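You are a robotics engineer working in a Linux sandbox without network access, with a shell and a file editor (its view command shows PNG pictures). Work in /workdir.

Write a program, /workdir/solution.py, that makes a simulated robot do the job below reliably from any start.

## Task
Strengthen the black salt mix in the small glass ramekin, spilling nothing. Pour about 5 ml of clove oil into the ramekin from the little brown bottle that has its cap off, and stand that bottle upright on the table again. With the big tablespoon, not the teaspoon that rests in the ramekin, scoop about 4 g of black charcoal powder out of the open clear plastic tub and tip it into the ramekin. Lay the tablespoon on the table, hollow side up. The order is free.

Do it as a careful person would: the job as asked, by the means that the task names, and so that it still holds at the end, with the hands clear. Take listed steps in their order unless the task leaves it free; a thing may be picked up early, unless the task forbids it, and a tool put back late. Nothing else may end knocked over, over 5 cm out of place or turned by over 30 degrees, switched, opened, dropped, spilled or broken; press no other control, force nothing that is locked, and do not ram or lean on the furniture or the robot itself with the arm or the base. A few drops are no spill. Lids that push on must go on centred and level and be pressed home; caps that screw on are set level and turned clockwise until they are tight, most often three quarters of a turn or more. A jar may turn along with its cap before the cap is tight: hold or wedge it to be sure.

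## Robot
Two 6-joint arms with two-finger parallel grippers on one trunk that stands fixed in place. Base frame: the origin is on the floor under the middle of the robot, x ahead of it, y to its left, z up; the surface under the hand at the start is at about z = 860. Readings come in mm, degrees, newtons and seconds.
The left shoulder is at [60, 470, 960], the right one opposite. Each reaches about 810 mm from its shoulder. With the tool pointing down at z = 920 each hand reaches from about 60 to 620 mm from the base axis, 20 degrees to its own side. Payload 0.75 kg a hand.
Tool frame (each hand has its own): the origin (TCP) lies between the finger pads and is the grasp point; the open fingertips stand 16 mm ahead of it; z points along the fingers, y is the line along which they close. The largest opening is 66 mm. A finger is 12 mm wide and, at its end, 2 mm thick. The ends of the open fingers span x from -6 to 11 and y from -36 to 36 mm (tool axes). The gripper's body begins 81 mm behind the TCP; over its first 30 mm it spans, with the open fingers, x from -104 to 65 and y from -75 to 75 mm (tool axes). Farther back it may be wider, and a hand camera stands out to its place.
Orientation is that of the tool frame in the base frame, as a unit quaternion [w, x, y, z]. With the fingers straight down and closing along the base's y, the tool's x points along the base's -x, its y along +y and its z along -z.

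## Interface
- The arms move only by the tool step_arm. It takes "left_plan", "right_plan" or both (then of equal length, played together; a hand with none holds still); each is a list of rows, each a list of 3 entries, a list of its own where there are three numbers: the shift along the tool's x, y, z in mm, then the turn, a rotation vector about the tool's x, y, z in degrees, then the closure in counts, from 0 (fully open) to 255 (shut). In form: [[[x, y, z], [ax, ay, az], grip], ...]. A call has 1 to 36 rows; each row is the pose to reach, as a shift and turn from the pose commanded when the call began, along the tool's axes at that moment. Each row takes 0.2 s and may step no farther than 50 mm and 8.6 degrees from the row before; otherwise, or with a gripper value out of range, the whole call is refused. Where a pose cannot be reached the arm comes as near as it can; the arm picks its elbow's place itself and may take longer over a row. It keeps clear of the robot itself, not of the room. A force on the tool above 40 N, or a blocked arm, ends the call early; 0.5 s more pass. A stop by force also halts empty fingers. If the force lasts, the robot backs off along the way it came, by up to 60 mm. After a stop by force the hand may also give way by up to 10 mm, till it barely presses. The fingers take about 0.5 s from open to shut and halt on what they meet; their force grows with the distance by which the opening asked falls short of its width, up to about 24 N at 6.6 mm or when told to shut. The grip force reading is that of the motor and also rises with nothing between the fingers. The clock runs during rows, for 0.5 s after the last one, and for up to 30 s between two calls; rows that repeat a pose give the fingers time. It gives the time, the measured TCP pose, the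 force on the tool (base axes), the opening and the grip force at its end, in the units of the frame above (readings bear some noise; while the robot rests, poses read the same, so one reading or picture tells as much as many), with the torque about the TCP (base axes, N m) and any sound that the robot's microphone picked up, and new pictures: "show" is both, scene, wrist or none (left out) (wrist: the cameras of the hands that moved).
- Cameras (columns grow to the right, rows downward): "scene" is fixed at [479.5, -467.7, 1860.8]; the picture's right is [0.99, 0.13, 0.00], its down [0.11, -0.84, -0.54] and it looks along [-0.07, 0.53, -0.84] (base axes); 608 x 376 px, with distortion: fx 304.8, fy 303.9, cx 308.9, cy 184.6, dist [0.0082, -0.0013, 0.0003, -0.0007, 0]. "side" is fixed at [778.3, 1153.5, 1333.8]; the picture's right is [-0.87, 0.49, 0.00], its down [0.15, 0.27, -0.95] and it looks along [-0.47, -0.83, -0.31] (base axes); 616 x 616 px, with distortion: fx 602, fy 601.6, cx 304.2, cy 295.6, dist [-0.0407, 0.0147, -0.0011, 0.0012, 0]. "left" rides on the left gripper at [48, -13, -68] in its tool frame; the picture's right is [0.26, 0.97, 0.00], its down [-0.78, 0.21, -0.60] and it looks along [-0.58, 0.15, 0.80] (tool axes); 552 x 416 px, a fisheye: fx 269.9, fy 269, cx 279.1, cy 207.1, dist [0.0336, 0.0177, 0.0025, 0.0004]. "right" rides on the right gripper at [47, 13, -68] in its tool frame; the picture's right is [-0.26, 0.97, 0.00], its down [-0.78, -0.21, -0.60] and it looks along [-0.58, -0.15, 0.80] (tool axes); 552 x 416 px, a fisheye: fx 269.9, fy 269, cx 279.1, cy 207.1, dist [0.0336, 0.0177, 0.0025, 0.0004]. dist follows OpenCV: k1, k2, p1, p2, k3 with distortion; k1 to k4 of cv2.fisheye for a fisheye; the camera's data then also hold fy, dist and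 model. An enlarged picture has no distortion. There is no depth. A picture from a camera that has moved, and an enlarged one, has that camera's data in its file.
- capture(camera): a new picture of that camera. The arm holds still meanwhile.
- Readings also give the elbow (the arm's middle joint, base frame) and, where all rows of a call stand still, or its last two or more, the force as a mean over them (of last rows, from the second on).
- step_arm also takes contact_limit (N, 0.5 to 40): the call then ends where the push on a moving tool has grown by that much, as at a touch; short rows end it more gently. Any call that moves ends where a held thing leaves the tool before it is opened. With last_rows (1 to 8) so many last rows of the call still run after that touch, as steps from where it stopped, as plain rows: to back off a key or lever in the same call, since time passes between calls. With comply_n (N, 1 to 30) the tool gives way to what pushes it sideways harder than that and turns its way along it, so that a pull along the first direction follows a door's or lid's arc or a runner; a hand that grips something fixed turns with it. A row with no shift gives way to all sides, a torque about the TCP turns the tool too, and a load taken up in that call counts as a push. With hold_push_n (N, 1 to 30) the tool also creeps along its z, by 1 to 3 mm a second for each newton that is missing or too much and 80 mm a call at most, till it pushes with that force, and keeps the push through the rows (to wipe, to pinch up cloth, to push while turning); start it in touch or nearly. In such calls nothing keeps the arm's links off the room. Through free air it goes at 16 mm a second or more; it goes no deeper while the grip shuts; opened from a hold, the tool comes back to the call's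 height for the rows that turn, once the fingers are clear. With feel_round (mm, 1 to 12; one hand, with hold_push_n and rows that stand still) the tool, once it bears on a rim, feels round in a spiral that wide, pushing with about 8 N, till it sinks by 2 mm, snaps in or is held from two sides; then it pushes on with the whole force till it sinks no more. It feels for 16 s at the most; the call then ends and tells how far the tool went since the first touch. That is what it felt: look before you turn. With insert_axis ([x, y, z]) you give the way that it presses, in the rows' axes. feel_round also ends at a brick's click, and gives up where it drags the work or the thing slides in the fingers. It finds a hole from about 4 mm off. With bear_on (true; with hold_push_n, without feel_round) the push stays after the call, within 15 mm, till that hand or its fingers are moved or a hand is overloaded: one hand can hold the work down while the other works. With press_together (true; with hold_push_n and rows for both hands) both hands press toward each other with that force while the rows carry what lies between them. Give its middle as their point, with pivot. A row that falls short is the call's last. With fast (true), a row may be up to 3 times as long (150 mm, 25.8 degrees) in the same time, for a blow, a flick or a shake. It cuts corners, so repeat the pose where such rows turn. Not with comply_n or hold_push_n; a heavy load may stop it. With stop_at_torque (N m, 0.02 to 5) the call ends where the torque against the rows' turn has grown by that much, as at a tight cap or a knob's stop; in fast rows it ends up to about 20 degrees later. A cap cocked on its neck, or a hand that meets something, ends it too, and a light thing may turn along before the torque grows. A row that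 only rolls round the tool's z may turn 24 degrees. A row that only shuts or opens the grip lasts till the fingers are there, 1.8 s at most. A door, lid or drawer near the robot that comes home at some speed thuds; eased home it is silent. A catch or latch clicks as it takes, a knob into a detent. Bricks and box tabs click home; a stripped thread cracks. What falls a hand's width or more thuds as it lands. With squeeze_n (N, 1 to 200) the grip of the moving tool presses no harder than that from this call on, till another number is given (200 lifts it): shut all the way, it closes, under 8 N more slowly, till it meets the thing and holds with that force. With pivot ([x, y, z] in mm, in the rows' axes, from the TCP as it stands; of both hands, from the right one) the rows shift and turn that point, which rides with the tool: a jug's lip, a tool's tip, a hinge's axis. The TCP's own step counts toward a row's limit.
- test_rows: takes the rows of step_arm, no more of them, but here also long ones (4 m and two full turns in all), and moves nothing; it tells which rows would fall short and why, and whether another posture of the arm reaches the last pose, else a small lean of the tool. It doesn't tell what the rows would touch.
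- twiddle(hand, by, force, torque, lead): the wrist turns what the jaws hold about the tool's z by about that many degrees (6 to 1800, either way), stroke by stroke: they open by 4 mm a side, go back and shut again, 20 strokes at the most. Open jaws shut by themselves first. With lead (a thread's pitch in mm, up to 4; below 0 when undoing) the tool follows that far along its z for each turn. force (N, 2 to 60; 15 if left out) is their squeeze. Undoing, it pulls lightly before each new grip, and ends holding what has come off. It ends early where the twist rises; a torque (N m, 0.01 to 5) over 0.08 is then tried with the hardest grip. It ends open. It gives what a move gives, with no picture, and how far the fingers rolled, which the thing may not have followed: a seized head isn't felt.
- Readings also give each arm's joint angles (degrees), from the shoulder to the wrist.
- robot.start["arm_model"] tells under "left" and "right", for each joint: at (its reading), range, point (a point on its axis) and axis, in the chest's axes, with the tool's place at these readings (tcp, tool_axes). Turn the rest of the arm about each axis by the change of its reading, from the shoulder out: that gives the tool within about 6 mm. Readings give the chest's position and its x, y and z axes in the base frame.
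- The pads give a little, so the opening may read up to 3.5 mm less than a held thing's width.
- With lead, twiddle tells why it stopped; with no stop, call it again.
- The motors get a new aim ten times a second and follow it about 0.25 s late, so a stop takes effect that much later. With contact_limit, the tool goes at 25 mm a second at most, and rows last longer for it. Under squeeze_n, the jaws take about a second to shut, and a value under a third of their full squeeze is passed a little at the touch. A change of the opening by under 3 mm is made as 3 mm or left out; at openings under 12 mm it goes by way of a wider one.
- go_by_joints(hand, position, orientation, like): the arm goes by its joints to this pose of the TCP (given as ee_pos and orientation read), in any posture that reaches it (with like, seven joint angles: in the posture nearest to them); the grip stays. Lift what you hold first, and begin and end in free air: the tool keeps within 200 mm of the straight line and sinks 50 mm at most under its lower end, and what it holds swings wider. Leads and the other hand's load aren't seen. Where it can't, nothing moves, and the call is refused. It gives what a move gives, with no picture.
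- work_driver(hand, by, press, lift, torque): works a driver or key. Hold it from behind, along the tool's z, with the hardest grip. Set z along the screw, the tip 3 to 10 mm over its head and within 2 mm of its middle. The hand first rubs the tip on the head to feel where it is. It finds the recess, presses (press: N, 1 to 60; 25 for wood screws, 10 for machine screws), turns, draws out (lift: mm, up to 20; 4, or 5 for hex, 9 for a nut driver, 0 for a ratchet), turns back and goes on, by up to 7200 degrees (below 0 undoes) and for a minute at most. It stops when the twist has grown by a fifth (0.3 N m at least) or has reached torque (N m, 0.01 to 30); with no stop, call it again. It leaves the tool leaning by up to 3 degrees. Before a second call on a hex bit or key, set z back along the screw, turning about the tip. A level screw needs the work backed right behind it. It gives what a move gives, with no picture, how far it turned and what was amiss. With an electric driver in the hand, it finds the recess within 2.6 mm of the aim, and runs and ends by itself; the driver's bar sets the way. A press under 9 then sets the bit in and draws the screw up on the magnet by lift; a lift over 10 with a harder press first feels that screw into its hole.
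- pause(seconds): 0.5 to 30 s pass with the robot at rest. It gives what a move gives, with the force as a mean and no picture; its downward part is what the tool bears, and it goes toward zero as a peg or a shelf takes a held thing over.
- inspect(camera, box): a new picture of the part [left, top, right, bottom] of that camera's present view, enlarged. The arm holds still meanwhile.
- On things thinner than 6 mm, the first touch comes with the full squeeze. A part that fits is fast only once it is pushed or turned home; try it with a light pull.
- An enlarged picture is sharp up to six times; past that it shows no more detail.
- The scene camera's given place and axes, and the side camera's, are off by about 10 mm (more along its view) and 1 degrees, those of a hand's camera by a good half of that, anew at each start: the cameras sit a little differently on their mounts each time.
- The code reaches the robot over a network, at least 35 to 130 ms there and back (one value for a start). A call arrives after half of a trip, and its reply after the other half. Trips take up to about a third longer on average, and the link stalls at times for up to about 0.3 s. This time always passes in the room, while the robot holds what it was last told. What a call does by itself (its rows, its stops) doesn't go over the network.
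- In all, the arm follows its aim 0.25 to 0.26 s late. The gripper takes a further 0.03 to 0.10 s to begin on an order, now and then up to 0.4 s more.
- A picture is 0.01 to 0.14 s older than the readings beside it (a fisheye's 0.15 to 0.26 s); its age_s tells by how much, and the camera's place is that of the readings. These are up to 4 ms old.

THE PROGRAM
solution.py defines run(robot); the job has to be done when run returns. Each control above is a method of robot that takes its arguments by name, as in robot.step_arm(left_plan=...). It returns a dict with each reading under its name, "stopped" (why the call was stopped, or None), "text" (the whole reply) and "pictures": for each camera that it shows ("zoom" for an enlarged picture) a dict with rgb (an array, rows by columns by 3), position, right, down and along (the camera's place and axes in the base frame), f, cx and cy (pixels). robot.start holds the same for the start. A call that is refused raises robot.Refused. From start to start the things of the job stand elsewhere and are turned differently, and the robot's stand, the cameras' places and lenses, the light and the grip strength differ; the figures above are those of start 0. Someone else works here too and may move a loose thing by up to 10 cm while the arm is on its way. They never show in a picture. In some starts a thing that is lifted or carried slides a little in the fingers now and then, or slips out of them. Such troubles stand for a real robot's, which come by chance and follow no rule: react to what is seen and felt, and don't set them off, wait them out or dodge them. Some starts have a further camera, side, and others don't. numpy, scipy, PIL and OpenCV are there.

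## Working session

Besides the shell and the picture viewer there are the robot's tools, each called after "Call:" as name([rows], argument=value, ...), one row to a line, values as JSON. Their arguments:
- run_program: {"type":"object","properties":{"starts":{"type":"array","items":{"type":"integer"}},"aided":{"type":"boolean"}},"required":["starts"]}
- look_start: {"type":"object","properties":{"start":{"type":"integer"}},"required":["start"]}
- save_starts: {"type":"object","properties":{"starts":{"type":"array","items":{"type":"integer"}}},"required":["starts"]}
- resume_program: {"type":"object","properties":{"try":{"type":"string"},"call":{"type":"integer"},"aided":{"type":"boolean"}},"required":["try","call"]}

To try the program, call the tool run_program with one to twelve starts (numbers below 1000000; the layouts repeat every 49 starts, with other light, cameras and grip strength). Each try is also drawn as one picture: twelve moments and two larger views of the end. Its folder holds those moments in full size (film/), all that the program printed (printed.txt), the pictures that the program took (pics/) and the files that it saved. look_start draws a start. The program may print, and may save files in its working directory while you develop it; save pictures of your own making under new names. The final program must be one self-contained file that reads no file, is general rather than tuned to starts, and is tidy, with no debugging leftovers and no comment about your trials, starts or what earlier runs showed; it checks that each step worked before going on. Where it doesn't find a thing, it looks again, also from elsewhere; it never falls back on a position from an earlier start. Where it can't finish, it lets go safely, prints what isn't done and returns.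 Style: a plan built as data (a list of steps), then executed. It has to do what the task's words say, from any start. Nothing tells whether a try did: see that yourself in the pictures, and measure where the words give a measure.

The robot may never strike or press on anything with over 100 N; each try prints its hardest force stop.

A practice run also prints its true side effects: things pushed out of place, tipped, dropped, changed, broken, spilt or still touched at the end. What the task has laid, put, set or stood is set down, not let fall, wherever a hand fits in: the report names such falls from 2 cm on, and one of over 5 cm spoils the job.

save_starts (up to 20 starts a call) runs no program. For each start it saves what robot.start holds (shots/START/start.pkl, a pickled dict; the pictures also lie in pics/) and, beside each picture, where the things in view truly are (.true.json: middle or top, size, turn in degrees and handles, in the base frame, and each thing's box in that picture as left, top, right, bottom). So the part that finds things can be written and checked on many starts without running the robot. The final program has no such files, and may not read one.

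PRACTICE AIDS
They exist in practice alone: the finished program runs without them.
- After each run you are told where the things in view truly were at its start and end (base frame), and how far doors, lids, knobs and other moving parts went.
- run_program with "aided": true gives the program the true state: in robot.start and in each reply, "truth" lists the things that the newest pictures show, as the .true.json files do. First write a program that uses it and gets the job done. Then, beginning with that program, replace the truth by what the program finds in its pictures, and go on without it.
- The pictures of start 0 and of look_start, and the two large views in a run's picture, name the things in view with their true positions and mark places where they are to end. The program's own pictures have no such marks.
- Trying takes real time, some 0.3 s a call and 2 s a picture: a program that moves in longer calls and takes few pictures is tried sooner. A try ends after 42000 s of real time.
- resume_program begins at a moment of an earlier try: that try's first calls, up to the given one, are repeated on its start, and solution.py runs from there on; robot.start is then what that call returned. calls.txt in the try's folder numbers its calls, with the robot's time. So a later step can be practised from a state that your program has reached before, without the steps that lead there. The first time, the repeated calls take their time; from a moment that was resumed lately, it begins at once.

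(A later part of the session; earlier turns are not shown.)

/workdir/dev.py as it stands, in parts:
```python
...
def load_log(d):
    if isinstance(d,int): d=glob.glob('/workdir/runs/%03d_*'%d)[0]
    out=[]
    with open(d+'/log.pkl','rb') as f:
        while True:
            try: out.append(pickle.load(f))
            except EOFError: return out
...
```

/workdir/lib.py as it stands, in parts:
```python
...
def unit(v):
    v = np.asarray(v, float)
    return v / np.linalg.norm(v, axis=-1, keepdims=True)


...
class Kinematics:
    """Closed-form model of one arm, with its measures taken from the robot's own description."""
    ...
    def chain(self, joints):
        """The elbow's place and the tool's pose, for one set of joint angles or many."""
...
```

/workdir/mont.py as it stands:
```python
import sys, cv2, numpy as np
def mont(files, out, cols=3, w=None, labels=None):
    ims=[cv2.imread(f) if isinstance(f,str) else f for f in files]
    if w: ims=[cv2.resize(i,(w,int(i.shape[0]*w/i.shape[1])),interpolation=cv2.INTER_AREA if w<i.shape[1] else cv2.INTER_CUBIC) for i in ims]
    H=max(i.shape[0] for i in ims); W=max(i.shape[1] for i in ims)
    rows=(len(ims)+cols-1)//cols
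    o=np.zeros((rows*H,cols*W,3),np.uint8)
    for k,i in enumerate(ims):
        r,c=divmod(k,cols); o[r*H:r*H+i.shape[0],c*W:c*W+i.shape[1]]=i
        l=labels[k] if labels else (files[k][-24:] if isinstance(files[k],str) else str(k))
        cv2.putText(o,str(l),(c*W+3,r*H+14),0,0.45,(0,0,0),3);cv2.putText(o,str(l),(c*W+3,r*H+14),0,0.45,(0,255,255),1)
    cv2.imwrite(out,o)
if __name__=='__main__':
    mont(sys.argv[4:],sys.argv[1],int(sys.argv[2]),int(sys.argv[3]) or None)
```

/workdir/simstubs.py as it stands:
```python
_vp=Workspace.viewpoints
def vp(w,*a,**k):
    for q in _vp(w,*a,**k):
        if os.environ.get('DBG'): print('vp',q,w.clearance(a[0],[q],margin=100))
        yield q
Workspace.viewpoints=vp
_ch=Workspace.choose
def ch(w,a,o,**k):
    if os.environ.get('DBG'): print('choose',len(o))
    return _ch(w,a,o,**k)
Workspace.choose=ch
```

```bash
cd /workdir; cat src/e_vision.py; cat sim.py; cat dev.py
```

```text
# ---------------------------------------------------------------- finding things

def fill(mask, pixels):
    cv2.fillConvexPoly(mask, cv2.convexHull(np.round(np.clip(pixels, -4000, 4000) * 8).astype(np.int32)), 1, shift=3)


def outline(view, shape, place, spacing):
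    """Points of a shape that lie on its silhouette in a view, with the outward normals in the picture."""
    mask = np.zeros((view.height, view.width), np.uint8)
    points, normals = [], []
    corners = np.split(view.pixels(apply(place, np.vstack(shape))), np.cumsum([len(piece) for piece in shape])[:-1])
    for piece, pixels in zip(shape, corners):
        fill(mask, pixels)
        a = cv2.convexHull(pixels.astype(np.float32), returnPoints=False)[:, 0]
        b = np.roll(a, -1)
        lengths = np.linalg.norm(piece[b] - piece[a], axis=1) + 1e-9
        ends = np.cumsum(lengths)
        stations = np.arange(spacing / 2, ends[-1], spacing)
        k = np.searchsorted(ends, stations)
        points.append(piece[b[k]] + (piece[a[k]] - piece[b[k]]) * ((ends[k] - stations) / lengths[k])[:, None])
        normals.append(unit((pixels[b[k]] - pixels[a[k]])[:, ::-1] * [1, -1] + 1e-9))
    points, normals = np.vstack(points), np.vstack(normals)
    pixels, keep = view.sees(apply(place, points))
    keep &= sample(mask, pixels + 1.6 * normals) == 0
    return points[keep], normals[keep]


def edge_profiles(view, shape, place, frame, reach, steps):
    """How much the picture looks like a thing's edge along each normal of its outline, and how a move shifts that."""
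    points, normals = outline(view, shape, place, 3.0)
    if len(points) < 8:
        return None
    points = apply(place, points)
    pixels = view.pixels(points)
    scale = view.focal[0] / np.linalg.norm(points.mean(0) - view.pose[:3, 3])
    pitch = 2 * reach * scale / (steps - 1)
    span = max(pitch, 0.8, 0.5 * scale)
    image = blur(view.rgb.astype(np.float32), 0.6 * span)
    line = pixels[:, None] + normals[:, None] * ((np.arange(steps) - steps // 2) * pitch)[:, None]
    out, aside = normals[:, None] * span, normals[:, None, ::-1] * [1, -1] * max(scale, 1.0)
    change = sum(sample(image, line + out + k * aside) - sample(image, line - out + k * aside) for k in (-1, 0, 1)) / 3
    if shape is TUB_RING:
        strength = np.maximum(-change[..., 2], 0)
    else:
        strength = np.maximum(change[..., 0] - change[..., 2], 0) + 0.25 * np.linalg.norm(change, axis=-1)
    response = strength / (20 + 0.7 * ndimage.maximum_filter1d(strength, int(4 * span / pitch) | 1, axis=1)
                           + 0.3 * strength.max(1, keepdims=True))
    local = apply(inverse(frame), points)
    slopes = np.stack([((view.pixels(apply(frame @ nudge(0.01 * e), local)) - pixels) * normals).sum(1)
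                       for e in np.eye(6)], 1) * 100 / pitch
    return response, slopes, np.full(len(points), min(scale, 3.0))


def fit_shape(views, shape, guess, spread, about=None, reaches=(9.0, 3.0, 1.5)):
    """The pose near a guess at which a shape's outline lies on the pictures' edges, and the share of it that does.

    spread gives the likely turn and shift from the guess, in the axes of the frame `about`.
    """
    about = guess if about is None else about
    spread = np.asarray(spread, float)
    random = np.random.default_rng(0)
    best, width, steps, support = np.zeros(6), spread.copy(), 41, 0.0
    for reach in reaches:
        frame = about @ nudge(best)
        parts = [edge_profiles(view, shape, frame @ inverse(about) @ guess, frame, reach, steps) for view in views]
        parts = [part for part in parts if part is not None]
        if not parts:
            return guess, 0.0
        response, slopes, weight = (np.concatenate(group) for group in zip(*parts))
        response = np.pad(response.astype(np.float32), ((0, 0), (1, 1)))
        rows = np.arange(len(response), dtype=np.float32)
        mean, scatter = np.zeros(6), np.diag(width)
        for count, smooth in ((1500, 1.5), (500, 1.0), (400, 0.7), (300, 0.3), (300, 0.3), (300, 0.3)):
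            trials = np.vstack([mean, mean + random.standard_normal((count, len(scatter))) @ scatter])
            columns = (trials @ slopes.T + steps // 2 + 1).astype(np.float32)
            values = cv2.remap(ndimage.gaussian_filter1d(response, smooth, axis=1), columns,
                               np.tile(rows, (len(trials), 1)), cv2.INTER_LINEAR) @ weight / weight.sum()
            order = np.argsort(0.002 * (((best + trials) / (spread + 1e-9)) ** 2).sum(1) - values)[:25]
            mean, support = trials[order[0]], values[order[0]]
            scatter = (trials[order] - mean) / 5
        best = best + mean
        width = np.minimum(spread, 0.25 * reach / np.sqrt(np.mean((slopes * 2 * reach / steps) ** 2, 0) + 1e-9) / 2)
    return about @ nudge(best) @ inverse(about) @ guess, float(support)


PLAN_CELL = 3.0
PLAN_GRID = table_grid(130, 900, 720, PLAN_CELL)
ROOM_GRID = table_grid(130, 1250, 1100, 10.0)


def traits(view):
    """For each pixel, how far it is unlike wood, dark, a thin white line, and glaring."""
    rgb = view.rgb.astype(np.float32)
    bright = np.percentile(rgb[..., 0], 85)
    warmth = rgb[..., 0] - rgb[..., 2]
    usual = np.median(warmth[rgb[..., 0] > 0.75 * bright])
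    size = int(np.clip(view.focal[0] * 9 / (view.pose[2, 3] - TABLE), 5, 31)) | 1
    line = cv2.morphologyEx(rgb[..., 2], cv2.MORPH_TOPHAT, np.ones((size, size)))
    return np.clip(np.dstack([(0.8 - warmth / max(usual, 60)) / 0.35, (0.6 - rgb[..., 0] / bright) / 0.2,
                              (line - 15) / 35, (rgb[..., 0] / bright - 0.72) / 0.12]), 0, 1).astype(np.float32)


class Plan:
    """What several views agree on in level slices over the table."""

    def __init__(self, views):
        self.views = [(view, traits(view)) for view in views]
        self.slices = {}

    def at(self, height):
        if height not in self.slices:
            total, count = 0.0, 0.15
            for view, image in self.views:
                pixels, seen = view.sees(PLAN_GRID + height * UP)
                total, count = total + sample(image, pixels) * seen[..., None], count + seen[..., None]
            self.slices[height] = ((total / count) ** 2).astype(np.float32)
        return self.slices[height]

    def ring(self, trait, height, inner, outer):
        half = int(outer / PLAN_CELL) + 1
        radius = np.hypot(*np.mgrid[-half:half + 1, -half:half + 1]) * PLAN_CELL
        kernel = ((radius >= inner) & (radius <= outer)).astype(np.float32)
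        return cv2.filter2D(self.at(height)[..., trait], -1, kernel / kernel.sum())

    def probe(self, height, offsets):
        image = np.ascontiguousarray(self.at(height)[..., 0])
        return sum(cv2.warpAffine(image, np.array([[1, 0, -y / PLAN_CELL], [0, 1, -x / PLAN_CELL]]), image.shape[::-1])
                   for x, y in offsets) / len(offsets)

    def tub(self):
        return self.ring(2, 70, 43.2, 46.7) * (0.3 + self.ring(1, 14, 0, 28)), None

    def ramekin(self):
        clear = (1 - self.ring(0, 14, 52, 62)) * (1 - self.ring(1, 80, 0, 25))
        return self.ring(1, 14, 12, 33) * clear - 2 * self.ring(2, 70, 43.2, 46.7), None

    def bottle(self):
        body = np.minimum(self.ring(0, 14, 0, 9), self.ring(1, 42, 0, 6)) * self.ring(1, 54, 0, 4)
        return body * (1 - self.ring(0, 54, 15, 21)) * (1 - self.ring(1, 14, 21, 27)), None

    def spoon(self):
        scores, headings = [], np.arange(0, 360, 4)
        for heading in headings:
            def part(height, points):
                return self.probe(height, np.array(points) @ turn([0, 0, heading])[:2, :2].T)

            handle = np.minimum(part(3, [(-88, 0), (-72, 0), (-56, 0)]), 0.2 + part(14, [(-15, 0), (0, 0), (15, 0)]))
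            beside = np.maximum(*[part(3, [(-80, y), (-50, y), (-20, y), (10, y)]) for y in (-16, 16)])
            bowl = part(14, [(50, 0), (66, 12), (66, -12), (86, 0)])
            scores.append(np.maximum(handle - beside, 0) * bowl * (1 - part(14, [(66, 34), (66, -34), (113, 0)])))
        return np.max(scores, 0), headings[np.argmax(scores, 0)]

    def candidates(self, name, corners):
        """Places on the table that look like a thing, with their scores, the best first."""
        score, headings = getattr(self, name)()
        score = score * (inset(PLAN_GRID, corners) > 5)
        peaks = np.argwhere((score == ndimage.maximum_filter(score, 15)) & (score > max(0.02, 0.3 * score.max())))
        peaks = sorted(map(tuple, peaks), key=lambda k: -score[k])
        return [(placed(*PLAN_GRID[k][:2], 0.0 if headings is None else headings[k]), score[k]) for k in peaks]

    def handle_headings(self, middle, line):
        """The likeliest headings of a handle that sticks out of a vessel along a line, which is given for heading 0."""
        headings = np.arange(0, 360, 2)
        points = middle + line @ spin(2, -headings)
        total, count = 0.0, 0.3
        for view, image in self.views:
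            pixels, seen = view.sees(points)
            total, count = total + sample(image[..., 0], pixels) * seen, count + seen
        score = ndimage.white_tophat((total / count).mean(1), 11, mode="wrap")
        peaks = np.flatnonzero(score == ndimage.maximum_filter1d(score, 9, mode="wrap"))
        return headings[peaks[np.argsort(-score[peaks])[:3]]]

    def bare(self):
        """The share of the views that show bare wood at each place."""
        wood, count = 0.0, 1.0
        for view, image in self.views:
            pixels, seen = view.sees(ROOM_GRID)
            unlike, dark, _, _ = np.moveaxis(sample(image, pixels), -1, 0)
            wood, count = wood + (1 - unlike) * (1 - dark) * seen, count + seen
        return wood / count

    def table(self):
        """The corners of the table's top."""
        parts, count = ndimage.label(ndimage.binary_opening(self.bare() > 0.35, iterations=2))
        if not count:
            raise Trouble("the table is not to be seen")
        top = ROOM_GRID[parts == 1 + np.argmax(np.bincount(parts.ravel())[1:])]
        return cv2.boxPoints(cv2.minAreaRect(top[:, :2].astype(np.float32)))

    def heights(self, corners):
        """How high things may stand wherever the views agree that something hides the table."""
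        tops = np.zeros(ROOM_GRID.shape[:2])
        for height, top in ((10, 50), (50, 90), (90, 300)):
            total, count = 0.0, 0.5
            for view, image in self.views:
                pixels, seen = view.sees(ROOM_GRID + height * UP)
                unlike, _, _, glare = np.moveaxis(sample(image, pixels), -1, 0)
                eye = view.pose[:3, 3]
                seen &= inset(eye + (ROOM_GRID - eye) * (eye[2] - TABLE) / max(eye[2] - TABLE - height, 1), corners) > 15
                total, count = total + unlike * (1 - glare) * seen, count + seen
            borne = ndimage.binary_dilation(tops > 0, iterations=3) | (height < 20)
            tops[(total / count > 0.7) & borne & (inset(ROOM_GRID, corners) > 10)] = top
        return tops


def inset(points, corners):
    """How far points lie inside a convex outline."""
    inward = unit(np.roll(corners, -1, 0) - corners)[:, ::-1] * [-1, 1]
    inward *= np.sign(inward[0] @ (corners[2] - corners[0]))
    return ((points[..., None, :2] - corners) * inward).sum(-1).min(-1)


SHAPES = {"teaspoon": TEASPOON, "tub": TUB_RING, "ramekin": RAMEKIN, "bottle": BOTTLE, "spoon": SPOON}
AREA_OF_4_GRAMS = 730.0


def agreement(views, name, place):
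    """How well the views show a thing there, each being allowed to be off by a millimetre or two."""
    shares = [fit_shape([view], SHAPES[name], place, [0, 0, 0.3, 1.2, 1.2, 1.2], reaches=(3.0,))[1] for view in views]
    return float(np.mean([share for share in shares if share] or 0.0))


def on_table(place):
    return place[2, 3] < TABLE + 10


def fit_thing(views, name, guess):
    """The place of a thing near a guess and how sure that is; one that stands in the tub is partly hidden."""
    spread = [0, 0, 2.4 * (name == "spoon"), 4, 4, 0] if on_table(guess) else [6, 3, 3, 4, 3, 3]
    for _ in range(3):
        place, _ = fit_shape(views, SHAPES[name], guess, spread, reaches=(9.0, 3.0))
        if gap(place, guess)[0] < 3:
            break
        guess = place
    return place, agreement(views, name, place) / (1.0 if on_table(guess) else 0.75)


def grams_on(spoon, views):
    """The weight of the powder in a spoon, from how much of its bowl is dark in all views, beginning at the tip."""
    grid = np.dstack(np.meshgrid(np.arange(98.5, 45, -1), np.arange(-20, 21), SPOON_BOWL[2]))
    dark = np.abs(grid[..., 1]) < np.interp(grid[..., 0], *SPOON_PROFILE[:, :2].T) - 2
    widths, shown = dark.sum(0), np.zeros_like(dark)
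    for view in views:
        if unit(apply(inverse(spoon), view.pose[:3, 3]) - SPOON_BOWL)[2] > 0.25:
            pixels, seen = view.sees(apply(spoon, grid))
            grey = view.rgb.max(-1).astype(np.float32)
            dark &= (sample(grey, pixels) < 0.46 * np.percentile(grey, 90)) | ~seen
            shown |= seen
    if shown[:, :35].mean() < 0.8:
        return None
    heap = np.cumprod((dark.sum(0) > 0.2 * widths) | (grid[0, :, 0] > 91))
    return 4.0 * (dark.sum(0) @ heap / AREA_OF_4_GRAMS) ** 1.5
"""kinematic dry run of the whole job on saved layouts (no pictures): python sim.py 0 1 2"""
from fake import *
import lib, time, traceback
class KR:
    class Refused(Exception): pass
    def __init__(s,st):
        s.start=st; s.r=dict(st); s.kin={k:Kinematics(st,k) for k in('left','right')}; s.cmd={k:s.kin[k].forward(st[k+'_joint angles']) for k in s.kin}; s.t=0
    def pause(s,seconds): s.t+=seconds; return s.r
def setq(a,q):
    r=a.link.reply=a.robot.r; t=a.kin.forward(q); r[a.side+'_joint angles']=list(q); r[a.side+'_ee_pos']=t[:3,3]; r[a.side+'_orientation']=np.roll(Rotation.from_matrix(t[:3,:3]).as_quat(),1)
LOG=[]
def play(a,rows,**k):
    rows=np.array(rows); a.robot.t+=0.2*len(rows)+0.5
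    touch=['table']+(['tub'] if J.held=='spoon' else [] if J.held else ['spoon','bottle'])
    c=J.space.clearance(a,rows,touch=touch).min(); jump=np.abs(np.diff(np.vstack([a.joints,rows]),axis=0)).max()
    if c<5: LOG.append('[%s gap %.0f]'%(a.side[0],c))
    if jump>22: LOG.append('[%s jump %.0f]'%(a.side[0],jump))
    setq(a,rows[-1])
Arm.play=play; Arm.rest=lambda a:None
def open_to(a,w,**k): a.link.reply=a.robot.r; a.robot.r[a.side+'_width']=w or (23.7 if np.linalg.norm(a.pose[:2,3]-P['bottle'][:2,3])<5 else 10.4)
Arm.open_to=open_to
def survey(e):
    for a in e.arms: e.go(a,PARK)
    for a in e.arms:
        for s in SURVEY+[PARK]: e.go(a,s)
    e.space.corners=C
def search(e,names):
    for a in e.arms: e.go(a,LOOKOUTS[0])
    e.space.places.update(P); e.space.clutter=CL
Eyes.survey=survey; Eyes.search=search; Eyes.missing=lambda e,n:[]; Job.confirm=lambda j,n:None; Job.measure_grip=lambda j,*a,**k:None
_man=Workspace.manoeuvre
def man(w,a,*x,**k):
    t=time.time(); r=_man(w,a,*x,**k); h=r[0]
    f=lambda v:('(%.0f,%.0f,%.0f)'%(*v[:2,3],heading_of(v[:3,0])) if isinstance(v,np.ndarray) else str(v))
    LOG.append(a.side[0].upper()+(f(h) if isinstance(h,np.ndarray) else ','.join(map(f,h)))+(' %.0fs'%(time.time()-t) if time.time()-t>3 else '')); return r
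Workspace.manoeuvre=man
_watch=Job.watch
def watch(j,*x,**k):
    o=j.space.other(j.arm); q=o.joints; r=_watch(j,*x,**k)
    if np.abs(parked(o)-o.joints).max()<3: LOG.append('NOVIEW')
    return r
Job.watch=watch
Eyes.stayed=lambda e,n,c=None:True
BITE=[0]; _scooping=lib.scooping
def scooping_(t,h,b): BITE[0]=b; return _scooping(t,h,b)
lib.scooping=scooping_
def weigh(j): g=max(BITE[0]-6,0)/3.7; BITE[0]=0; return g
Job.weigh=weigh
exec(open('simstubs.py').read())
if __name__=='__main__':
  jit=float(os.environ.get('JIT',0))
  for i in map(int,sys.argv[1:]):
    P,CL,C=layout(i%100); robot=KR(pickle.load(open(f'/workdir/shots/{i%100}/start.pkl','rb'))); J=Job(robot); LOG.clear(); t=time.time()
    if i>=100:
        rg=np.random.default_rng(i); W=Workspace(J.arms); W.places,W.clutter,W.corners=P,CL,C; del P['teaspoon']
        for n in THINGS:
            while True:
                p=shifted(P[n],rg.uniform(30,100)*level(rg.uniform(0,360)))@pose(spin(2,rg.uniform(-30,30)))
                if W.vacancy(n,p)>20: P[n]=p; break
            if n=='ramekin': P['teaspoon']=placed(*p[:2,3],74+rg.uniform(-25,25))
    lib.Job=lambda r:J; lib.Job.recover=Job.recover; lib.Job.finish=Job.finish; lib.print=lambda t:LOG.append('<%s>'%t) if not t.startswith('Done') and '<%s>'%t not in LOG else 0; lib.run(robot)
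    print(i,' '.join(LOG),'| %.0fs cpu %.0f'%(robot.t,time.time()-t),flush=True)
"""development helpers (not part of the solution)"""
import pickle, json, glob, os, sys
from lib import *
np.set_printoptions(precision=2, suppress=True, linewidth=200)
def read_pose(r, side):
    w,x,y,z=r[side+'_orientation']
    return pose(Rotation.from_quat([x,y,z,w]).as_matrix(), r[side+'_ee_pos'])
def truth_of(r):
    return {t['name']:t for t in r.get('truth',[]) if 'centre' in t}
class Rec:
    """records every call"""
    def __init__(s, robot):
        s.robot=robot; s.start=robot.start; s.Refused=robot.Refused; s.n=0; s.f=open('log.pkl','wb'); pickle.dump(('start',{},robot.start),s.f)
    def __getattr__(s,name):
        def f(**k):
            r=getattr(s.robot,name)(**k); s.n+=1; pickle.dump((name,k,r),s.f); s.f.flush(); return r
        return f
def load_log(d):
    if isinstance(d,int): d=glob.glob('/workdir/runs/%03d_*'%d)[0]
    out=[]
    with open(d+'/log.pkl','rb') as f:
        while True:
            try: out.append(pickle.load(f))
            except EOFError: return out
class DArm:
    def __init__(s, robot, side, start=None):
        s.robot=robot; s.side=side; s.kin=Kinematics(start or robot.start,side); s.last=robot.start
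        s.cmd=read_pose(robot.start,side); s.grip=0
    @property
    def pose(s): return read_pose(s.last,s.side)
    def go(s, *targets, step=30, deg=8, hold=0, grip=None, **k):
        if grip is not None: s.grip=grip
        rows=[]; a=s.cmd; inv=inverse(s.cmd)
        for t in targets:
            d,an=gap(a,t); n=max(1,int(np.ceil(max(d/step,an/deg))))
            rows+=[blend(a,t,(i+1)/n) for i in range(n)]; a=t
        rows+=[a]*hold
        while rows:
            part,rows=rows[:20],rows[20:]
            inv=inverse(s.cmd)
            plan=[[(inv@t)[:3,3].tolist(),turn_vector((inv@t)[:3,:3]).tolist(),s.grip] for t in part]
            kk=dict(k)
            if rows: kk.pop('show',None)
            s.last=s.robot.step_arm(**{s.side+'_plan':plan},**kk); s.cmd=part[-1]
            if s.last['stopped']:
                print('STOP',s.last['stopped']); s.cmd=s.pose; break
        return s.last
    def joints(s,t,like=None):
        x,y,z,w=Rotation.from_matrix(t[:3,:3]).as_quat()
        q,room=s.kin.solve(t)
        s.last=s.robot.go_by_joints(hand=s.side,position=t[:3,3].tolist(),orientation=[w,x,y,z],like=(q if like is None else like).tolist()); s.cmd=t
        return s.last
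    def report(s,tag=''):
        p=s.pose
        print(tag,'t',s.last['time'],'err',p[:3,3]-s.cmd[:3,3],turn_vector(p[:3,:3]@s.cmd[:3,:3].T),'q',s.last[s.side+'_joint angles'],'dq',np.array(s.last[s.side+'_joint angles'])-s.kin.solve(s.cmd)[0],'F',s.last[s.side+'_wrist_force'],'w',s.last[s.side+'_width'])
def setup(robot):
    link=Link(robot); arms=[Arm(link,s) for s in('right','left')]; sc=FixedCamera(robot,'scene'); cal=Calibration(arms,sc)
    park=lambda a:a.play(a.swing(a.solve(survey_pose(a,270,470,280,0,90,0))))
    for a in arms: park(a)
    key='/workdir/cal/%d_%d.pkl'%tuple(robot.start['pictures']['scene']['position'][:2]*10)
    if os.path.exists(key):
        cal.values=pickle.load(open(key,'rb')); cal.install(cal.values,[]); return arms+[sc]
    import time
    v0=sc.look(); views=[enlarge(v0,np.array([470,y,TABLE]),190) for y in(-170,170)]
    for a in arms:
        for s in SURVEY:
            t=survey_pose(a,*s); q=a.solve(t); a.play(a.swing(q)); a.rest(); views.append(a.look())
        park(a)
    t=time.time(); m,u=cal.fit(views); print('cal',m,len(u),time.time()-t,cal.values)
    print(np.abs(cal.slack/cal.VIEW_SPREAD).max(1))
    for i,v in enumerate([sc.view(robot.capture(camera='scene')['pictures']['scene'])]+views): v.side=v.arm.side; save(v,'sv%02d'%i)
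    os.makedirs('/workdir/cal',exist_ok=True); pickle.dump(cal.values,open('cal.pkl','wb')); open('calkey','w').write(key)
    try: pickle.dump(cal.values,open(key,'wb'))
    except Exception as e: print(e)
    return arms+[sc]
def goto(a,t):
    q=a.solve(t); room=a.room(q); assert room>-1,(room,q); a.play(a.swing(q))
def save(v,name):
    cv2.imwrite(name+'.png',v.rgb[...,::-1]); d={k:x for k,x in v.__dict__.items() if k!='arm'}; pickle.dump(d,open(name+'.view','wb')); return v
def loadv(f):
    v=View.__new__(View); v.__dict__.update(pickle.load(open(f,'rb'))); v.__dict__.setdefault('free',np.full((v.height//4+1,v.width//4+1),np.inf)); return v
def cam_in_tool(a):
    s=a.robot.start; return inverse(read_pose(s,a.side))@View(s['pictures'][a.side]).pose@a.mount
def plane(v,o,a,b,ra,rb,px=6,gamma=1.0,grid=10):
    A,B=np.meshgrid(np.arange(ra[0],ra[1],1/px),np.arange(rb[1],rb[0],-1/px))
    P=np.asarray(o,float)+A[...,None]*a+B[...,None]*b; uv=v.pixels(P)
    im=(255*(sample(v.rgb,uv)/255.)**gamma).astype(np.uint8)[...,::-1].copy(); im[~v.inside(uv)]=0
    o2=im.copy()
    for x in range(int(np.ceil(ra[0]/grid))*grid,int(ra[1]),grid):
        u=int((x-ra[0])*px); cv2.line(o2,(u,0),(u,9999),(255,255,0),1); cv2.putText(im,str(x),(u+1,im.shape[0]-3),0,0.35,(255,0,0),1)
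    for y in range(int(np.ceil(rb[0]/grid))*grid,int(rb[1]),grid):
        w=int((rb[1]-y)*px); cv2.line(o2,(0,w),(9999,w),(255,255,0),1); cv2.putText(im,str(y),(1,w-2),0,0.35,(255,0,0),1)
    return cv2.addWeighted(im,0.7,o2,0.3,0)
def facing(v,p):
    d=np.asarray(p)-v.pose[:3,3]; return unit(np.cross(d,UP))
NAMES={'tub':'charcoal tub','ramekin':'glass ramekin','bottle':'clove oil bottle','spoon':'tablespoon'}
def draw(v,*things):
    im=v.rgb[...,::-1].copy(); c=np.kron(np.isfinite(v.free),np.ones((4,4)))[:v.height,:v.width]>0; im[c]=im[c]*0.8+[50,0,0]
    for shape,place in things:
        p,n=outline(v,shape,place,3)
        for q in v.pixels(apply(place,p)): cv2.circle(im,tuple(np.round(q*8).astype(int).tolist()),8,(0,255,0),-1,shift=3)
    return im
def locate_all(robot,sc):
    r=robot.capture(camera='scene'); v0=sc.view(r['pictures']['scene']); tr=truth_of(r); P={}
    for n,k in NAMES.items():
        if k not in tr: continue
        c=np.array(tr[k]['centre']); z=enlarge(v0,c,115 if n=='spoon' else 70); P[n],s=fit_on_table([z],n,placed(*c[:2],tr[k]['yaw']*(n=='spoon')),5); print(n,P[n][:2,3]-c[:2],round(s,2))
    return P
def aim_cam(a,p,h,elev,dist,rolls=(0,-20,20,-45,45,-90,90),offs=(18,10,26,0,33)):
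    """tool pose so that camera sees p (upper part of picture) along heading h, looking down by elev"""
    C=cam_in_tool(a); d=level(h)*np.cos(np.radians(elev))-UP*np.sin(np.radians(elev))
    for roll in rolls:
        for off in offs:
            R=turn(d*roll)@tool_axes(h,elev+36-off); t=pose(R,p-dist*d-R@C[:3,3])
            if a.room(a.solve(t))>1 and apply(t,[[x,y,z] for x in(-104,65) for y in(-75,75) for z in(-81,-200)])[:,2].min()>875: return t
    raise Exception('no view')
def parkp(a): return survey_pose(a,270,470,280,0,90,0)

def spoon_at(T,h,r,z,th,roll=0,point=SPOON_TIP):
    R=turn([0,0,h])@turn([0,th,0])@turn([roll,0,0]); return pose(R,T[:3,3]+r*level(h)+z*UP-R@point)
UNDER=np.array([[u,0,np.interp(u,SPOON_PROFILE[:,0],SPOON_PROFILE[:,2]-SPOON_PROFILE[:,3])] for u in np.arange(-99,99.6,1.0)])
def flattest(r,z,m=3):
    for th in np.arange(-4,90,0.25):
        p=apply(spoon_at(np.eye(4),0,r,z,th),UNDER)
        if np.hypot(np.maximum(p[:,0]+41.5,0),np.maximum(p[:,2]-84,0))[p[:,0]>-50].min()>m: return th
def grasp_spoon(R,S,u=-40,g=50,tipz=1.5,sq=None):
    Rm=tool_axes(0,g); corner=np.array([7 if g<90 else -3,0,16]); G=pose(Rm,np.array([u,0,tipz])-Rm@corner); t=S@G
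    R.open_to(34); goto(R,shifted(t,[0,0,130])); R.move(shifted(t,[0,0,20])); R.move(shifted(t,[0,0,5]),step=4); R.move(t,step=2);print('grasp err',R.pose[:3,3]-t[:3,3],R.reading('wrist_force')); R.rest()
    R.open_to(0,**({'squeeze_n':sq} if sq else {})); R.open_to(0); print('closed',R.pose[:3,3]-t[:3,3],R.reading('width'),R.reading('gripper_force'))
    return inverse(R.pose)@S
def see_held(R,L,sc,H,name,robot,u=-40,v0=[]):
    if not v0: v0.append(sc.view(robot.start['pictures']['scene']))
    S=R.pose@H; lv=L.view(robot.start['pictures'][L.side]); lv.pose=L.pose@cam_in_tool(L)
    V=[enlarge(lv,apply(S,[30,0,10]),85),enlarge(v0[0],apply(S,[10,0,10]),100)]
    A=S@pose(None,[u,0,7]); F,s=fit_shape(V,SPOON,S,[2,5,2,2,1.5,2],A,reaches=(14,5,2,1.5)); E=inverse(A)@F@pose(None,[u,0,7])
    print(name,'held',turn_vector(E[:3,:3]),E[:3,3],round(s,2),'tip',apply(F,SPOON_TIP)-apply(S,SPOON_TIP),R.reading('width'))
    for i,v in enumerate(V): v.S=F; v.T=R.pose; save(v,name+str(i)); cv2.imwrite(name+'%dd.png'%i,draw(v,(SPOON,F)))
    return inverse(R.pose)@F
def pivot_spoon(R,S,u=-48,g=42,tipz=1.0,ang=34,sq=1.5):
    grasp_spoon(R,S,u=u,g=g,tipz=tipz,sq=sq)
    t0=R.pose; c=apply(S,[u-2,0,5]); b=apply(S,[66,0,0]); ax=S[:3,1]
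    Ms=[turned_about(np.eye(4),ax*a,b) for a in np.linspace(0,ang,6)[1:]]
    R.move(*[shifted(t0,apply(M,c)-c) for M in Ms],step=4)
    R.open_to(0,squeeze_n=200)
    return inverse(R.pose)@turned_about(Ms[-1]@S,-ax*2,apply(Ms[-1],c))
def tilt(robot,R):
    t=truth_of(robot.capture(camera='scene')); s=t.get('tablespoon'); p=np.degrees(np.arcsin(-R.pose[2,2]))
    print('   n',robot.n,'tool pitch %.1f'%p,'spoon',s and s['tilt'],'tub',t.get('charcoal tub',{}).get('centre'),t.get('charcoal tub',{}).get('tilt'),R.reading('wrist_force'))
LIP=np.array([7.7,0,60.])
def grasp_bottle(L,B,h,g=38,z=22,sq=None):
    t=pose(tool_axes(h,g),B[:3,3]+z*UP); back=lambda d:t@pose(None,[0,0,-d])
    L.open_to(60); L.move(shifted(back(60),[0,0,60]),step=40); L.move(back(50)); L.move(t,step=8); L.settle(t); L.rest()
    L.open_to(0,**({'squeeze_n':sq} if sq else {})); L.open_to(0); print('closed',L.pose[:3,3]-t[:3,3],L.reading('width'),L.reading('gripper_force'))
    return inverse(L.pose)@B
def btilt(robot):
    t=truth_of(robot.capture(camera='scene')).get('clove oil bottle'); return t and (t['centre'],t['tilt'])
```

```bash
cd /workdir; ls runs/023_start34 | head -30; grep -v '^   fit\|^   cand' runs/023_start34/out.txt | cut -c1-260 | head -70
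```

```text
calls.txt
f001_tub.jpg
f002_ramekin.jpg
f003_ramekin.jpg
f004_ramekin.jpg
f005_ramekin.jpg
f006_ramekin.jpg
f007_bottle.jpg
f008_bottle.jpg
f009_bottle.jpg
f010_bottle.jpg
f011_bottle.jpg
f012_spoon.jpg
f013_spoon.jpg
f014_spoon.jpg
f015_spoon.jpg
f016_tub.jpg
f017_ramekin.jpg
f018_bottle.jpg
f019_spoon.jpg
f020_bottle.jpg
f021_bottle.jpg
f022_bottle.jpg
f023_ramekin.jpg
f024_spoon.jpg
f025_bottle.jpg
f026_bottle.jpg
f027_ramekin.jpg
f028_bottle.jpg
f029_bottle.jpg
STEP look the table over call 0 t 0.0
> survey [] call 0
= fit (np.float64(0.34742184793833386), [v, v, v, v, v, v, v, v, v, v, v, v, v, v, v, v, v, v]) call 59
STEP find the things call 59 t 91.6
> search [['tub', 'ramekin', 'bottle', 'spoon']] call 59
STEP take the open bottle call 88 t 91.6
   open left 56 {} 56.1 0.1 [ 272.1  463.5 1138.9]
= manoeuvre (309, 40) call 89
= missing [] call 95
   ease left [-0.9 -0.  -4.5] F [-5.5 -0.1 -3.6]
   ease left [-0.1 -1.8 -2.2] F [ 4.1 -1.4 -1.8]
   open left 0 {'squeeze_n': 200} 23.5 22.5 [613.2 173.6 877.9]
   open left 0 {} 23.5 23.3 [613.2 173.6 877.9]
STEP pour the clove oil call 105 t 128.1
= manoeuvre (230, 1, 28, 9) call 105
= missing [] call 112
Could not pour the clove oil: the left arm stopped: stopped in row 4 (left hand): the force on the tool passed its limit at 40 N (the readings are from after the stop); the commanded pose is now the measured one
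STEP get clear call 126 t 162.0
   open right 66.0 {'squeeze_n': 200} 66.0 0.0 [ 537.1 -116.5 1027.4]
   open left 0 {'squeeze_n': 200} 23.3 23.1 [544.   54.1 922.7]
= missing [] call 134
STEP stand the bottle on the table call 134 t 172.9
= manoeuvre array([[  0.63,   0.78,   0.  , 613.34],       [ -0.78,   0.63,   0.  , 175.43],       [  0.  ,   0.  ,   1.  , 860.  ],       [  0.  ,   0.  ,   0.  ,   1.  ]]) call 136
Could not stand the bottle on the table: the left arm stopped: stopped in row 6 (left hand): the force on the tool passed its limit at 40 N (the readings are from after the stop); the commanded pose is now the measured one
STEP get clear call 137 t 175.6
   open right 66.0 {'squeeze_n': 200} 66.0 0.0 [ 269.1 -462.7 1137.8]
   open left 0 {'squeeze_n': 200} 23.3 23.3 [538.2  64.3 976.4]
= missing [] call 141
STEP stand the bottle on the table call 141 t 178.0
= manoeuvre array([[  0.63,   0.78,   0.  , 613.34],       [ -0.78,   0.63,   0.  , 175.43],       [  0.  ,   0.  ,   1.  , 860.  ],       [  0.  ,   0.  ,   0.  ,   1.  ]]) call 142
Could not stand the bottle on the table: the left arm stopped: stopped in row 4 (left hand): the force on the tool passed its limit at 40 N (the readings are from after the stop); the commanded pose is now the measured one
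STEP get clear call 143 t 180.3
   open right 66.0 {'squeeze_n': 200} 66.0 0.1 [ 269.1 -462.6 1138. ]
   open left 0 {'squeeze_n': 200} 23.3 22.7 [541.   68.5 976. ]
= missing [] call 148
STEP stand the bottle on the table call 148 t 182.7
= manoeuvre array([[  0.63,   0.78,   0.  , 613.34],       [ -0.78,   0.63,   0.  , 175.43],       [  0.  ,   0.  ,   1.  , 860.  ],       [  0.  ,   0.  ,   0.  ,   1.  ]]) call 149
Could not stand the bottle on the table: the left arm stopped: stopped in row 4 (left hand): the force on the tool passed its limit at 40 N (the readings are from after the stop); the commanded pose is now the measured one
STEP get clear call 150 t 185.2
   open right 66.0 {'squeeze_n': 200} 66.0 0.1 [ 269.1 -462.6 1138. ]
   open left 0 {'squeeze_n': 200} 23.3 22.9 [545.6  76.5 974.8]
= missing [] call 155
STEP stand the bottle on the table call 155 t 187.7
= manoeuvre array([[  0.63,   0.78,   0.  , 613.34],       [ -0.78,   0.63,   0.  , 175.43],       [  0.  ,   0.  ,   1.  , 860.  ],       [  0.  ,   0.  ,   0.  ,   1.  ]]) call 156
Could not stand the bottle on the table: the left arm stopped: stopped in row 5 (left hand): the force on the tool passed its limit at 40 N (the readings are from after the stop); the commanded pose is now the measured one
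STEP get clear call 157 t 190.2
   open right 66.0 {'squeeze_n': 200} 66.0 0.0 [ 269.1 -462.6 1138.1]
   open left 0 {'squeeze_n': 200} 23.3 22.6 [550.9  83.9 976.8]
= missing [] call 161
STEP clear the hands call 161 t 192.7
   open left 46 {} 46.4 0.0 [550.5  83.8 969.3]
Not done: finding all the things; standing the bottle on the table; scooping the charcoal; tipping the charcoal in
```

```bash
cd /workdir; export OMP_NUM_THREADS=1; cat > showlog.py <<'E'
"""python showlog.py dir side a b : per-call readings"""
from dev import *
d,side,a,b=sys.argv[1],sys.argv[2],int(sys.argv[3]),int(sys.argv[4])
L=load_log('runs/'+d)
for i in range(a,min(b+1,len(L))):
    n,k,r=L[i]
    if side+'_plan' in k or n=='pause':
        print(i,n[:4],len(k.get(side+'_plan',[])),'t',r['time'],'p',r[side+'_ee_pos'],'q',r[side+'_joint angles'],'F',r[side+'_wrist_force'],'T',r[side+'_wrist_torque'],'w',r[side+'_width'],r[side+'_gripper_force'],(r['stopped'] or '')[:60], r.get('sound',''))
E
python showlog.py 023_start34 left 100 150; python mont.py v/a.jpg 1 1300 runs/023_start34/f02[6-9]*.jpg; ls runs/023_start34 runs/023_start34/film | tail -45
```

```text
100 step 1 t 122.1 p [607.1, 164.9, 874.2] q [22.3, 38.4, 0.0, 82.0, 57.3, 26.4, -78.3] F [4.1, -1.4, -1.8] T [0.02, -0.17, 0.18] w 56.1 0.1  
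101 step 3 t 123.6 p [607.0, 164.9, 874.3] q [22.3, 38.4, 0.0, 82.1, 57.3, 26.4, -78.3] F [3.3, -1.2, 0.6] T [0.1, -0.14, 0.09] w 23.5 22.5  
102 step 3 t 124.8 p [607.0, 164.9, 874.3] q [22.3, 38.4, 0.0, 82.1, 57.3, 26.4, -78.4] F [4.2, -2.0, 0.3] T [0.1, -0.16, 0.13] w 23.5 23.3  
103 step 9 t 127.3 p [609.4, 166.8, 976.7] q [22.2, 30.3, 0.0, 75.3, 38.5, 35.9, -56.7] F [-1.6, -0.7, -9.8] T [-0.13, -0.3, 0.27] w 23.5 23.0  
104 step 1 t 128.1 p [609.4, 167.4, 976.8] q [22.2, 30.3, 0.0, 75.2, 38.1, 35.9, -56.2] F [-1.6, 1.1, -1.0] T [-0.02, 0.13, -0.14] w 23.5 23.4  
106 step 16 t 132.4 p [517.5, 25.6, 966.6] q [31.7, 53.1, 0.0, 34.7, 44.6, 77.8, -76.3] F [4.7, -1.5, 6.0] T [0.29, 0.29, -0.3] w 23.3 22.4  
107 step 1 t 133.3 p [517.9, 25.8, 968.2] q [31.7, 53.2, 0.0, 34.2, 44.4, 78.1, -75.9] F [-20.6, 11.7, -6.9] T [-0.24, -0.21, 0.31] w 23.3 23.1  
113 step 19 t 144.4 p [543.7, 49.0, 930.1] q [46.4, 51.1, 0.0, 37.8, -18.4, 71.3, -66.0] F [0.9, -0.7, 4.2] T [0.2, 0.28, 0.08] w 23.3 23.3  
114 step 1 t 145.2 p [543.2, 49.4, 931.0] q [46.4, 51.1, 0.0, 37.5, -18.3, 71.7, -66.2] F [-16.1, 16.6, -7.0] T [-0.23, -0.36, -0.11] w 23.3 22.9  
118 step 8 t 148.0 p [541.8, 49.2, 930.7] q [51.1, 53.6, 0.0, 36.7, -35.3, 74.3, -61.9] F [-21.9, 29.6, -4.2] T [-0.34, -0.13, -0.28] w 23.3 23.2  
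119 step 1 t 148.8 p [541.7, 49.3, 928.7] q [51.2, 53.7, 0.0, 37.0, -35.5, 74.1, -61.8] F [17.8, -23.8, 3.1] T [0.36, 0.18, 0.22] w 23.3 23.1  
120 step 26 t 154.7 p [540.6, 45.6, 934.1] q [55.6, 58.3, 0.0, 34.4, -53.1, 78.1, -58.8] F [-3.8, 7.9, 2.0] T [-0.18, 0.05, -0.24] w 23.3 22.3  
121 step 1 t 155.5 p [540.7, 45.7, 934.0] q [55.5, 58.3, 0.0, 34.4, -53.1, 78.1, -58.8] F [-1.7, 0.8, -2.3] T [0.14, 0.04, 0.17] w 23.3 22.7  
122 paus 0 t 159.1 p [540.9, 45.5, 934.9] q [55.5, 58.2, 0.0, 34.3, -53.1, 78.1, -58.8] F [-1.9, 1.6, -2.9] T [0.07, 0.02, 0.12] w 23.3 22.7  
125 step 9 t 160.8 p [543.6, 49.1, 939.9] q [54.3, 56.7, 0.0, 34.5, -49.1, 77.4, -59.6] F [-20.7, 29.9, -3.1] T [-0.34, -0.09, -0.33] w 23.3 22.6 stopped in row 3 (left hand): the force on the tool passed i 
126 step 24 t 162.0 p [542.3, 49.6, 929.5] q [53.2, 55.6, 0.0, 36.3, -44.0, 75.7, -60.1] F [-3.8, 5.6, 1.1] T [-0.04, 0.08, -0.06] w 23.3 23.4 stopped in row 4 (left hand): the force on the tool passed i 
128 step 3 t 164.5 p [542.2, 49.6, 929.2] q [53.2, 55.6, 0.0, 36.3, -44.1, 75.7, -60.0] F [-3.4, 3.8, 1.2] T [-0.04, 0.11, -0.01] w 23.3 23.1  
129 step 5 t 166.2 p [532.9, 54.4, 973.0] q [53.7, 52.3, 0.0, 34.3, -43.3, 80.5, -63.9] F [-0.4, 2.6, -9.5] T [-0.22, -0.3, -0.26] w 23.3 22.5  
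130 step 1 t 167.2 p [532.0, 55.0, 968.3] q [53.7, 52.3, 0.0, 35.1, -43.3, 80.2, -63.5] F [-4.9, 6.6, -2.6] T [-0.15, -0.05, -0.11] w 23.3 22.9  
137 step 29 t 175.6 p [536.6, 61.7, 982.4] q [52.0, 51.5, 0.0, 32.5, -39.1, 81.6, -62.8] F [-22.1, 28.3, -7.0] T [-0.32, -0.13, -0.22] w 23.3 23.3 stopped in row 6 (left hand): the force on the tool passed i 
139 step 3 t 178.0 p [536.5, 61.3, 982.3] q [52.1, 51.6, 0.0, 32.3, -39.2, 81.7, -62.8] F [-17.3, 24.1, -6.0] T [-0.31, -0.17, -0.23] w 23.3 23.3  
143 step 26 t 180.3 p [539.4, 65.7, 981.6] q [50.9, 50.6, 0.0, 33.4, -36.4, 80.9, -60.9] F [-2.4, 2.8, 1.4] T [-0.04, 0.11, 0.06] w 23.3 23.0 stopped in row 4 (left hand): the force on the tool passed i 
145 step 3 t 182.7 p [539.5, 65.7, 981.5] q [50.9, 50.7, 0.0, 33.3, -36.5, 80.9, -60.9] F [-8.5, 11.1, -1.6] T [-0.14, -0.05, -0.08] w 23.3 22.7  
150 step 25 t 185.2 p [544.4, 74.3, 980.1] q [49.2, 49.2, 0.0, 35.2, -33.3, 79.7, -58.5] F [-22.4, 26.1, -7.4] T [-0.3, -0.19, -0.18] w 23.3 22.9 stopped in row 4 (left hand): the force on the tool passed i 
f027_ramekin.jpg
f028_bottle.jpg
f029_bottle.jpg
f030_tub.jpg
f031_ramekin.jpg
f032_bottle.jpg
f033_bottle.jpg
f034_tub.jpg
f035_ramekin.jpg
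f036_bottle.jpg
f037_bottle.jpg
f038_tub.jpg
f039_ramekin.jpg
f040_spoon.jpg
f041_bottle.jpg
f042_bottle.jpg
f043_tub.jpg
f044_ramekin.jpg
f045_spoon.jpg
f046_bottle.jpg
f047_bottle.jpg
f048_ramekin.jpg
f049_spoon.jpg
film
film.png
fits.pkl
log.pkl
out.txt
pics
printed.txt
solution.py

runs/023_start34/film:
00_0s.png
01_12s.png
02_23s.png
03_49s.png
04_60s.png
05_84s.png
06_100s.png
07_121s.png
08_138s.png
09_163s.png
10_182s.png
11_203s.png
```

```bash
cd /workdir; export OMP_NUM_THREADS=1; cat > t_fr.py <<'E'
from dev import *
for d in sorted(glob.glob('runs/02[123]_*')):
    try: L=load_log(d)
    except Exception as e: continue
    st=L[0][2]; out=[]
    for side in ('left','right'):
        k=Kinematics(st,side); T=[]; j4=[]; Fm=[]
        for n,kw,r in L[1:]:
            if side+'_plan' in kw:
                q=np.array(r[side+'_joint angles']); e,t=k.chain(q); w=t[:3,3]-k.hand*t[:3,2]-k.shoulder; u=unit(w); h=np.linalg.norm(np.cross(e-k.shoulder,u))
                F=np.array(r[side+'_wrist_force']); j4.append(q[3]); Fm.append(np.linalg.norm(F))
                if q[3]<75 and t[2,3]>900: T.append(abs(F@u)*h/1000)
        out.append('%s tau %.2f minj4 %.0f maxF %.0f'%(side[0],max(T,default=0),min(j4[3:]),max(Fm)))
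    print(d[5:],' | '.join(out))
E
python t_fr.py
```

```text
021_start0 l tau 3.11 minj4 37 maxF 31 | r tau 3.03 minj4 32 maxF 33
021_start10 l tau 2.68 minj4 35 maxF 25 | r tau 3.21 minj4 35 maxF 30
021_start12 l tau 3.28 minj4 34 maxF 31 | r tau 3.09 minj4 30 maxF 29
021_start15 l tau 3.04 minj4 36 maxF 30 | r tau 3.20 minj4 36 maxF 33
021_start17 l tau 3.03 minj4 26 maxF 29 | r tau 3.38 minj4 32 maxF 35
021_start2 l tau 2.98 minj4 35 maxF 28 | r tau 3.07 minj4 33 maxF 30
021_start22 l tau 2.98 minj4 35 maxF 28 | r tau 3.13 minj4 35 maxF 29
021_start25 l tau 3.26 minj4 36 maxF 35 | r tau 3.04 minj4 36 maxF 29
021_start30 l tau 3.06 minj4 34 maxF 32 | r tau 3.12 minj4 35 maxF 29
021_start34 l tau 2.97 minj4 35 maxF 31 | r tau 2.41 minj4 35 maxF 29
021_start4 l tau 3.09 minj4 36 maxF 30 | r tau 3.54 minj4 32 maxF 31
021_start6 l tau 2.67 minj4 36 maxF 27 | r tau 3.07 minj4 35 maxF 33
022_start0 l tau 3.19 minj4 38 maxF 32 | r tau 3.54 minj4 26 maxF 35
022_start10 l tau 2.76 minj4 36 maxF 28 | r tau 3.22 minj4 34 maxF 33
022_start12 l tau 3.33 minj4 34 maxF 31 | r tau 3.29 minj4 35 maxF 31
022_start15 l tau 3.02 minj4 35 maxF 29 | r tau 3.17 minj4 35 maxF 32
022_start17 l tau 2.90 minj4 34 maxF 27 | r tau 3.91 minj4 32 maxF 34
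022_start2 l tau 3.04 minj4 35 maxF 29 | r tau 3.17 minj4 33 maxF 31
022_start22 l tau 3.00 minj4 35 maxF 28 | r tau 3.01 minj4 35 maxF 31
022_start25 l tau 3.35 minj4 36 maxF 35 | r tau 3.05 minj4 35 maxF 29
022_start30 l tau 3.12 minj4 34 maxF 29 | r tau 2.55 minj4 34 maxF 30
022_start34 l tau 3.36 minj4 36 maxF 34 | r tau 2.95 minj4 35 maxF 29
022_start4 l tau 3.02 minj4 37 maxF 30 | r tau 3.56 minj4 34 maxF 30
022_start6 l tau 2.98 minj4 35 maxF 28 | r tau 2.94 minj4 35 maxF 33
023_start11 l tau 3.75 minj4 25 maxF 36 | r tau 3.06 minj4 35 maxF 29
023_start12 l tau 3.63 minj4 34 maxF 32 | r tau 3.57 minj4 28 maxF 30
023_start13 l tau 3.44 minj4 33 maxF 36 | r tau 3.39 minj4 10 maxF 36
023_start15 l tau 3.15 minj4 36 maxF 30 | r tau 3.62 minj4 36 maxF 33
023_start16 l tau 3.33 minj4 34 maxF 30 | r tau 3.26 minj4 35 maxF 30
023_start22 l tau 2.96 minj4 34 maxF 28 | r tau 3.05 minj4 35 maxF 31
023_start25 l tau 3.30 minj4 36 maxF 33 | r tau 2.88 minj4 36 maxF 30
023_start3 l tau 3.37 minj4 35 maxF 29 | r tau 3.11 minj4 36 maxF 31
023_start30 l tau 3.09 minj4 34 maxF 30 | r tau 2.79 minj4 34 maxF 29
023_start34 l tau 3.35 minj4 32 maxF 37 | r tau 3.01 minj4 35 maxF 29
023_start4 l tau 3.25 minj4 34 maxF 30 | r tau 3.25 minj4 34 maxF 31
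023_start6 l tau 3.00 minj4 36 maxF 30 | r tau 3.17 minj4 34 maxF 33
```

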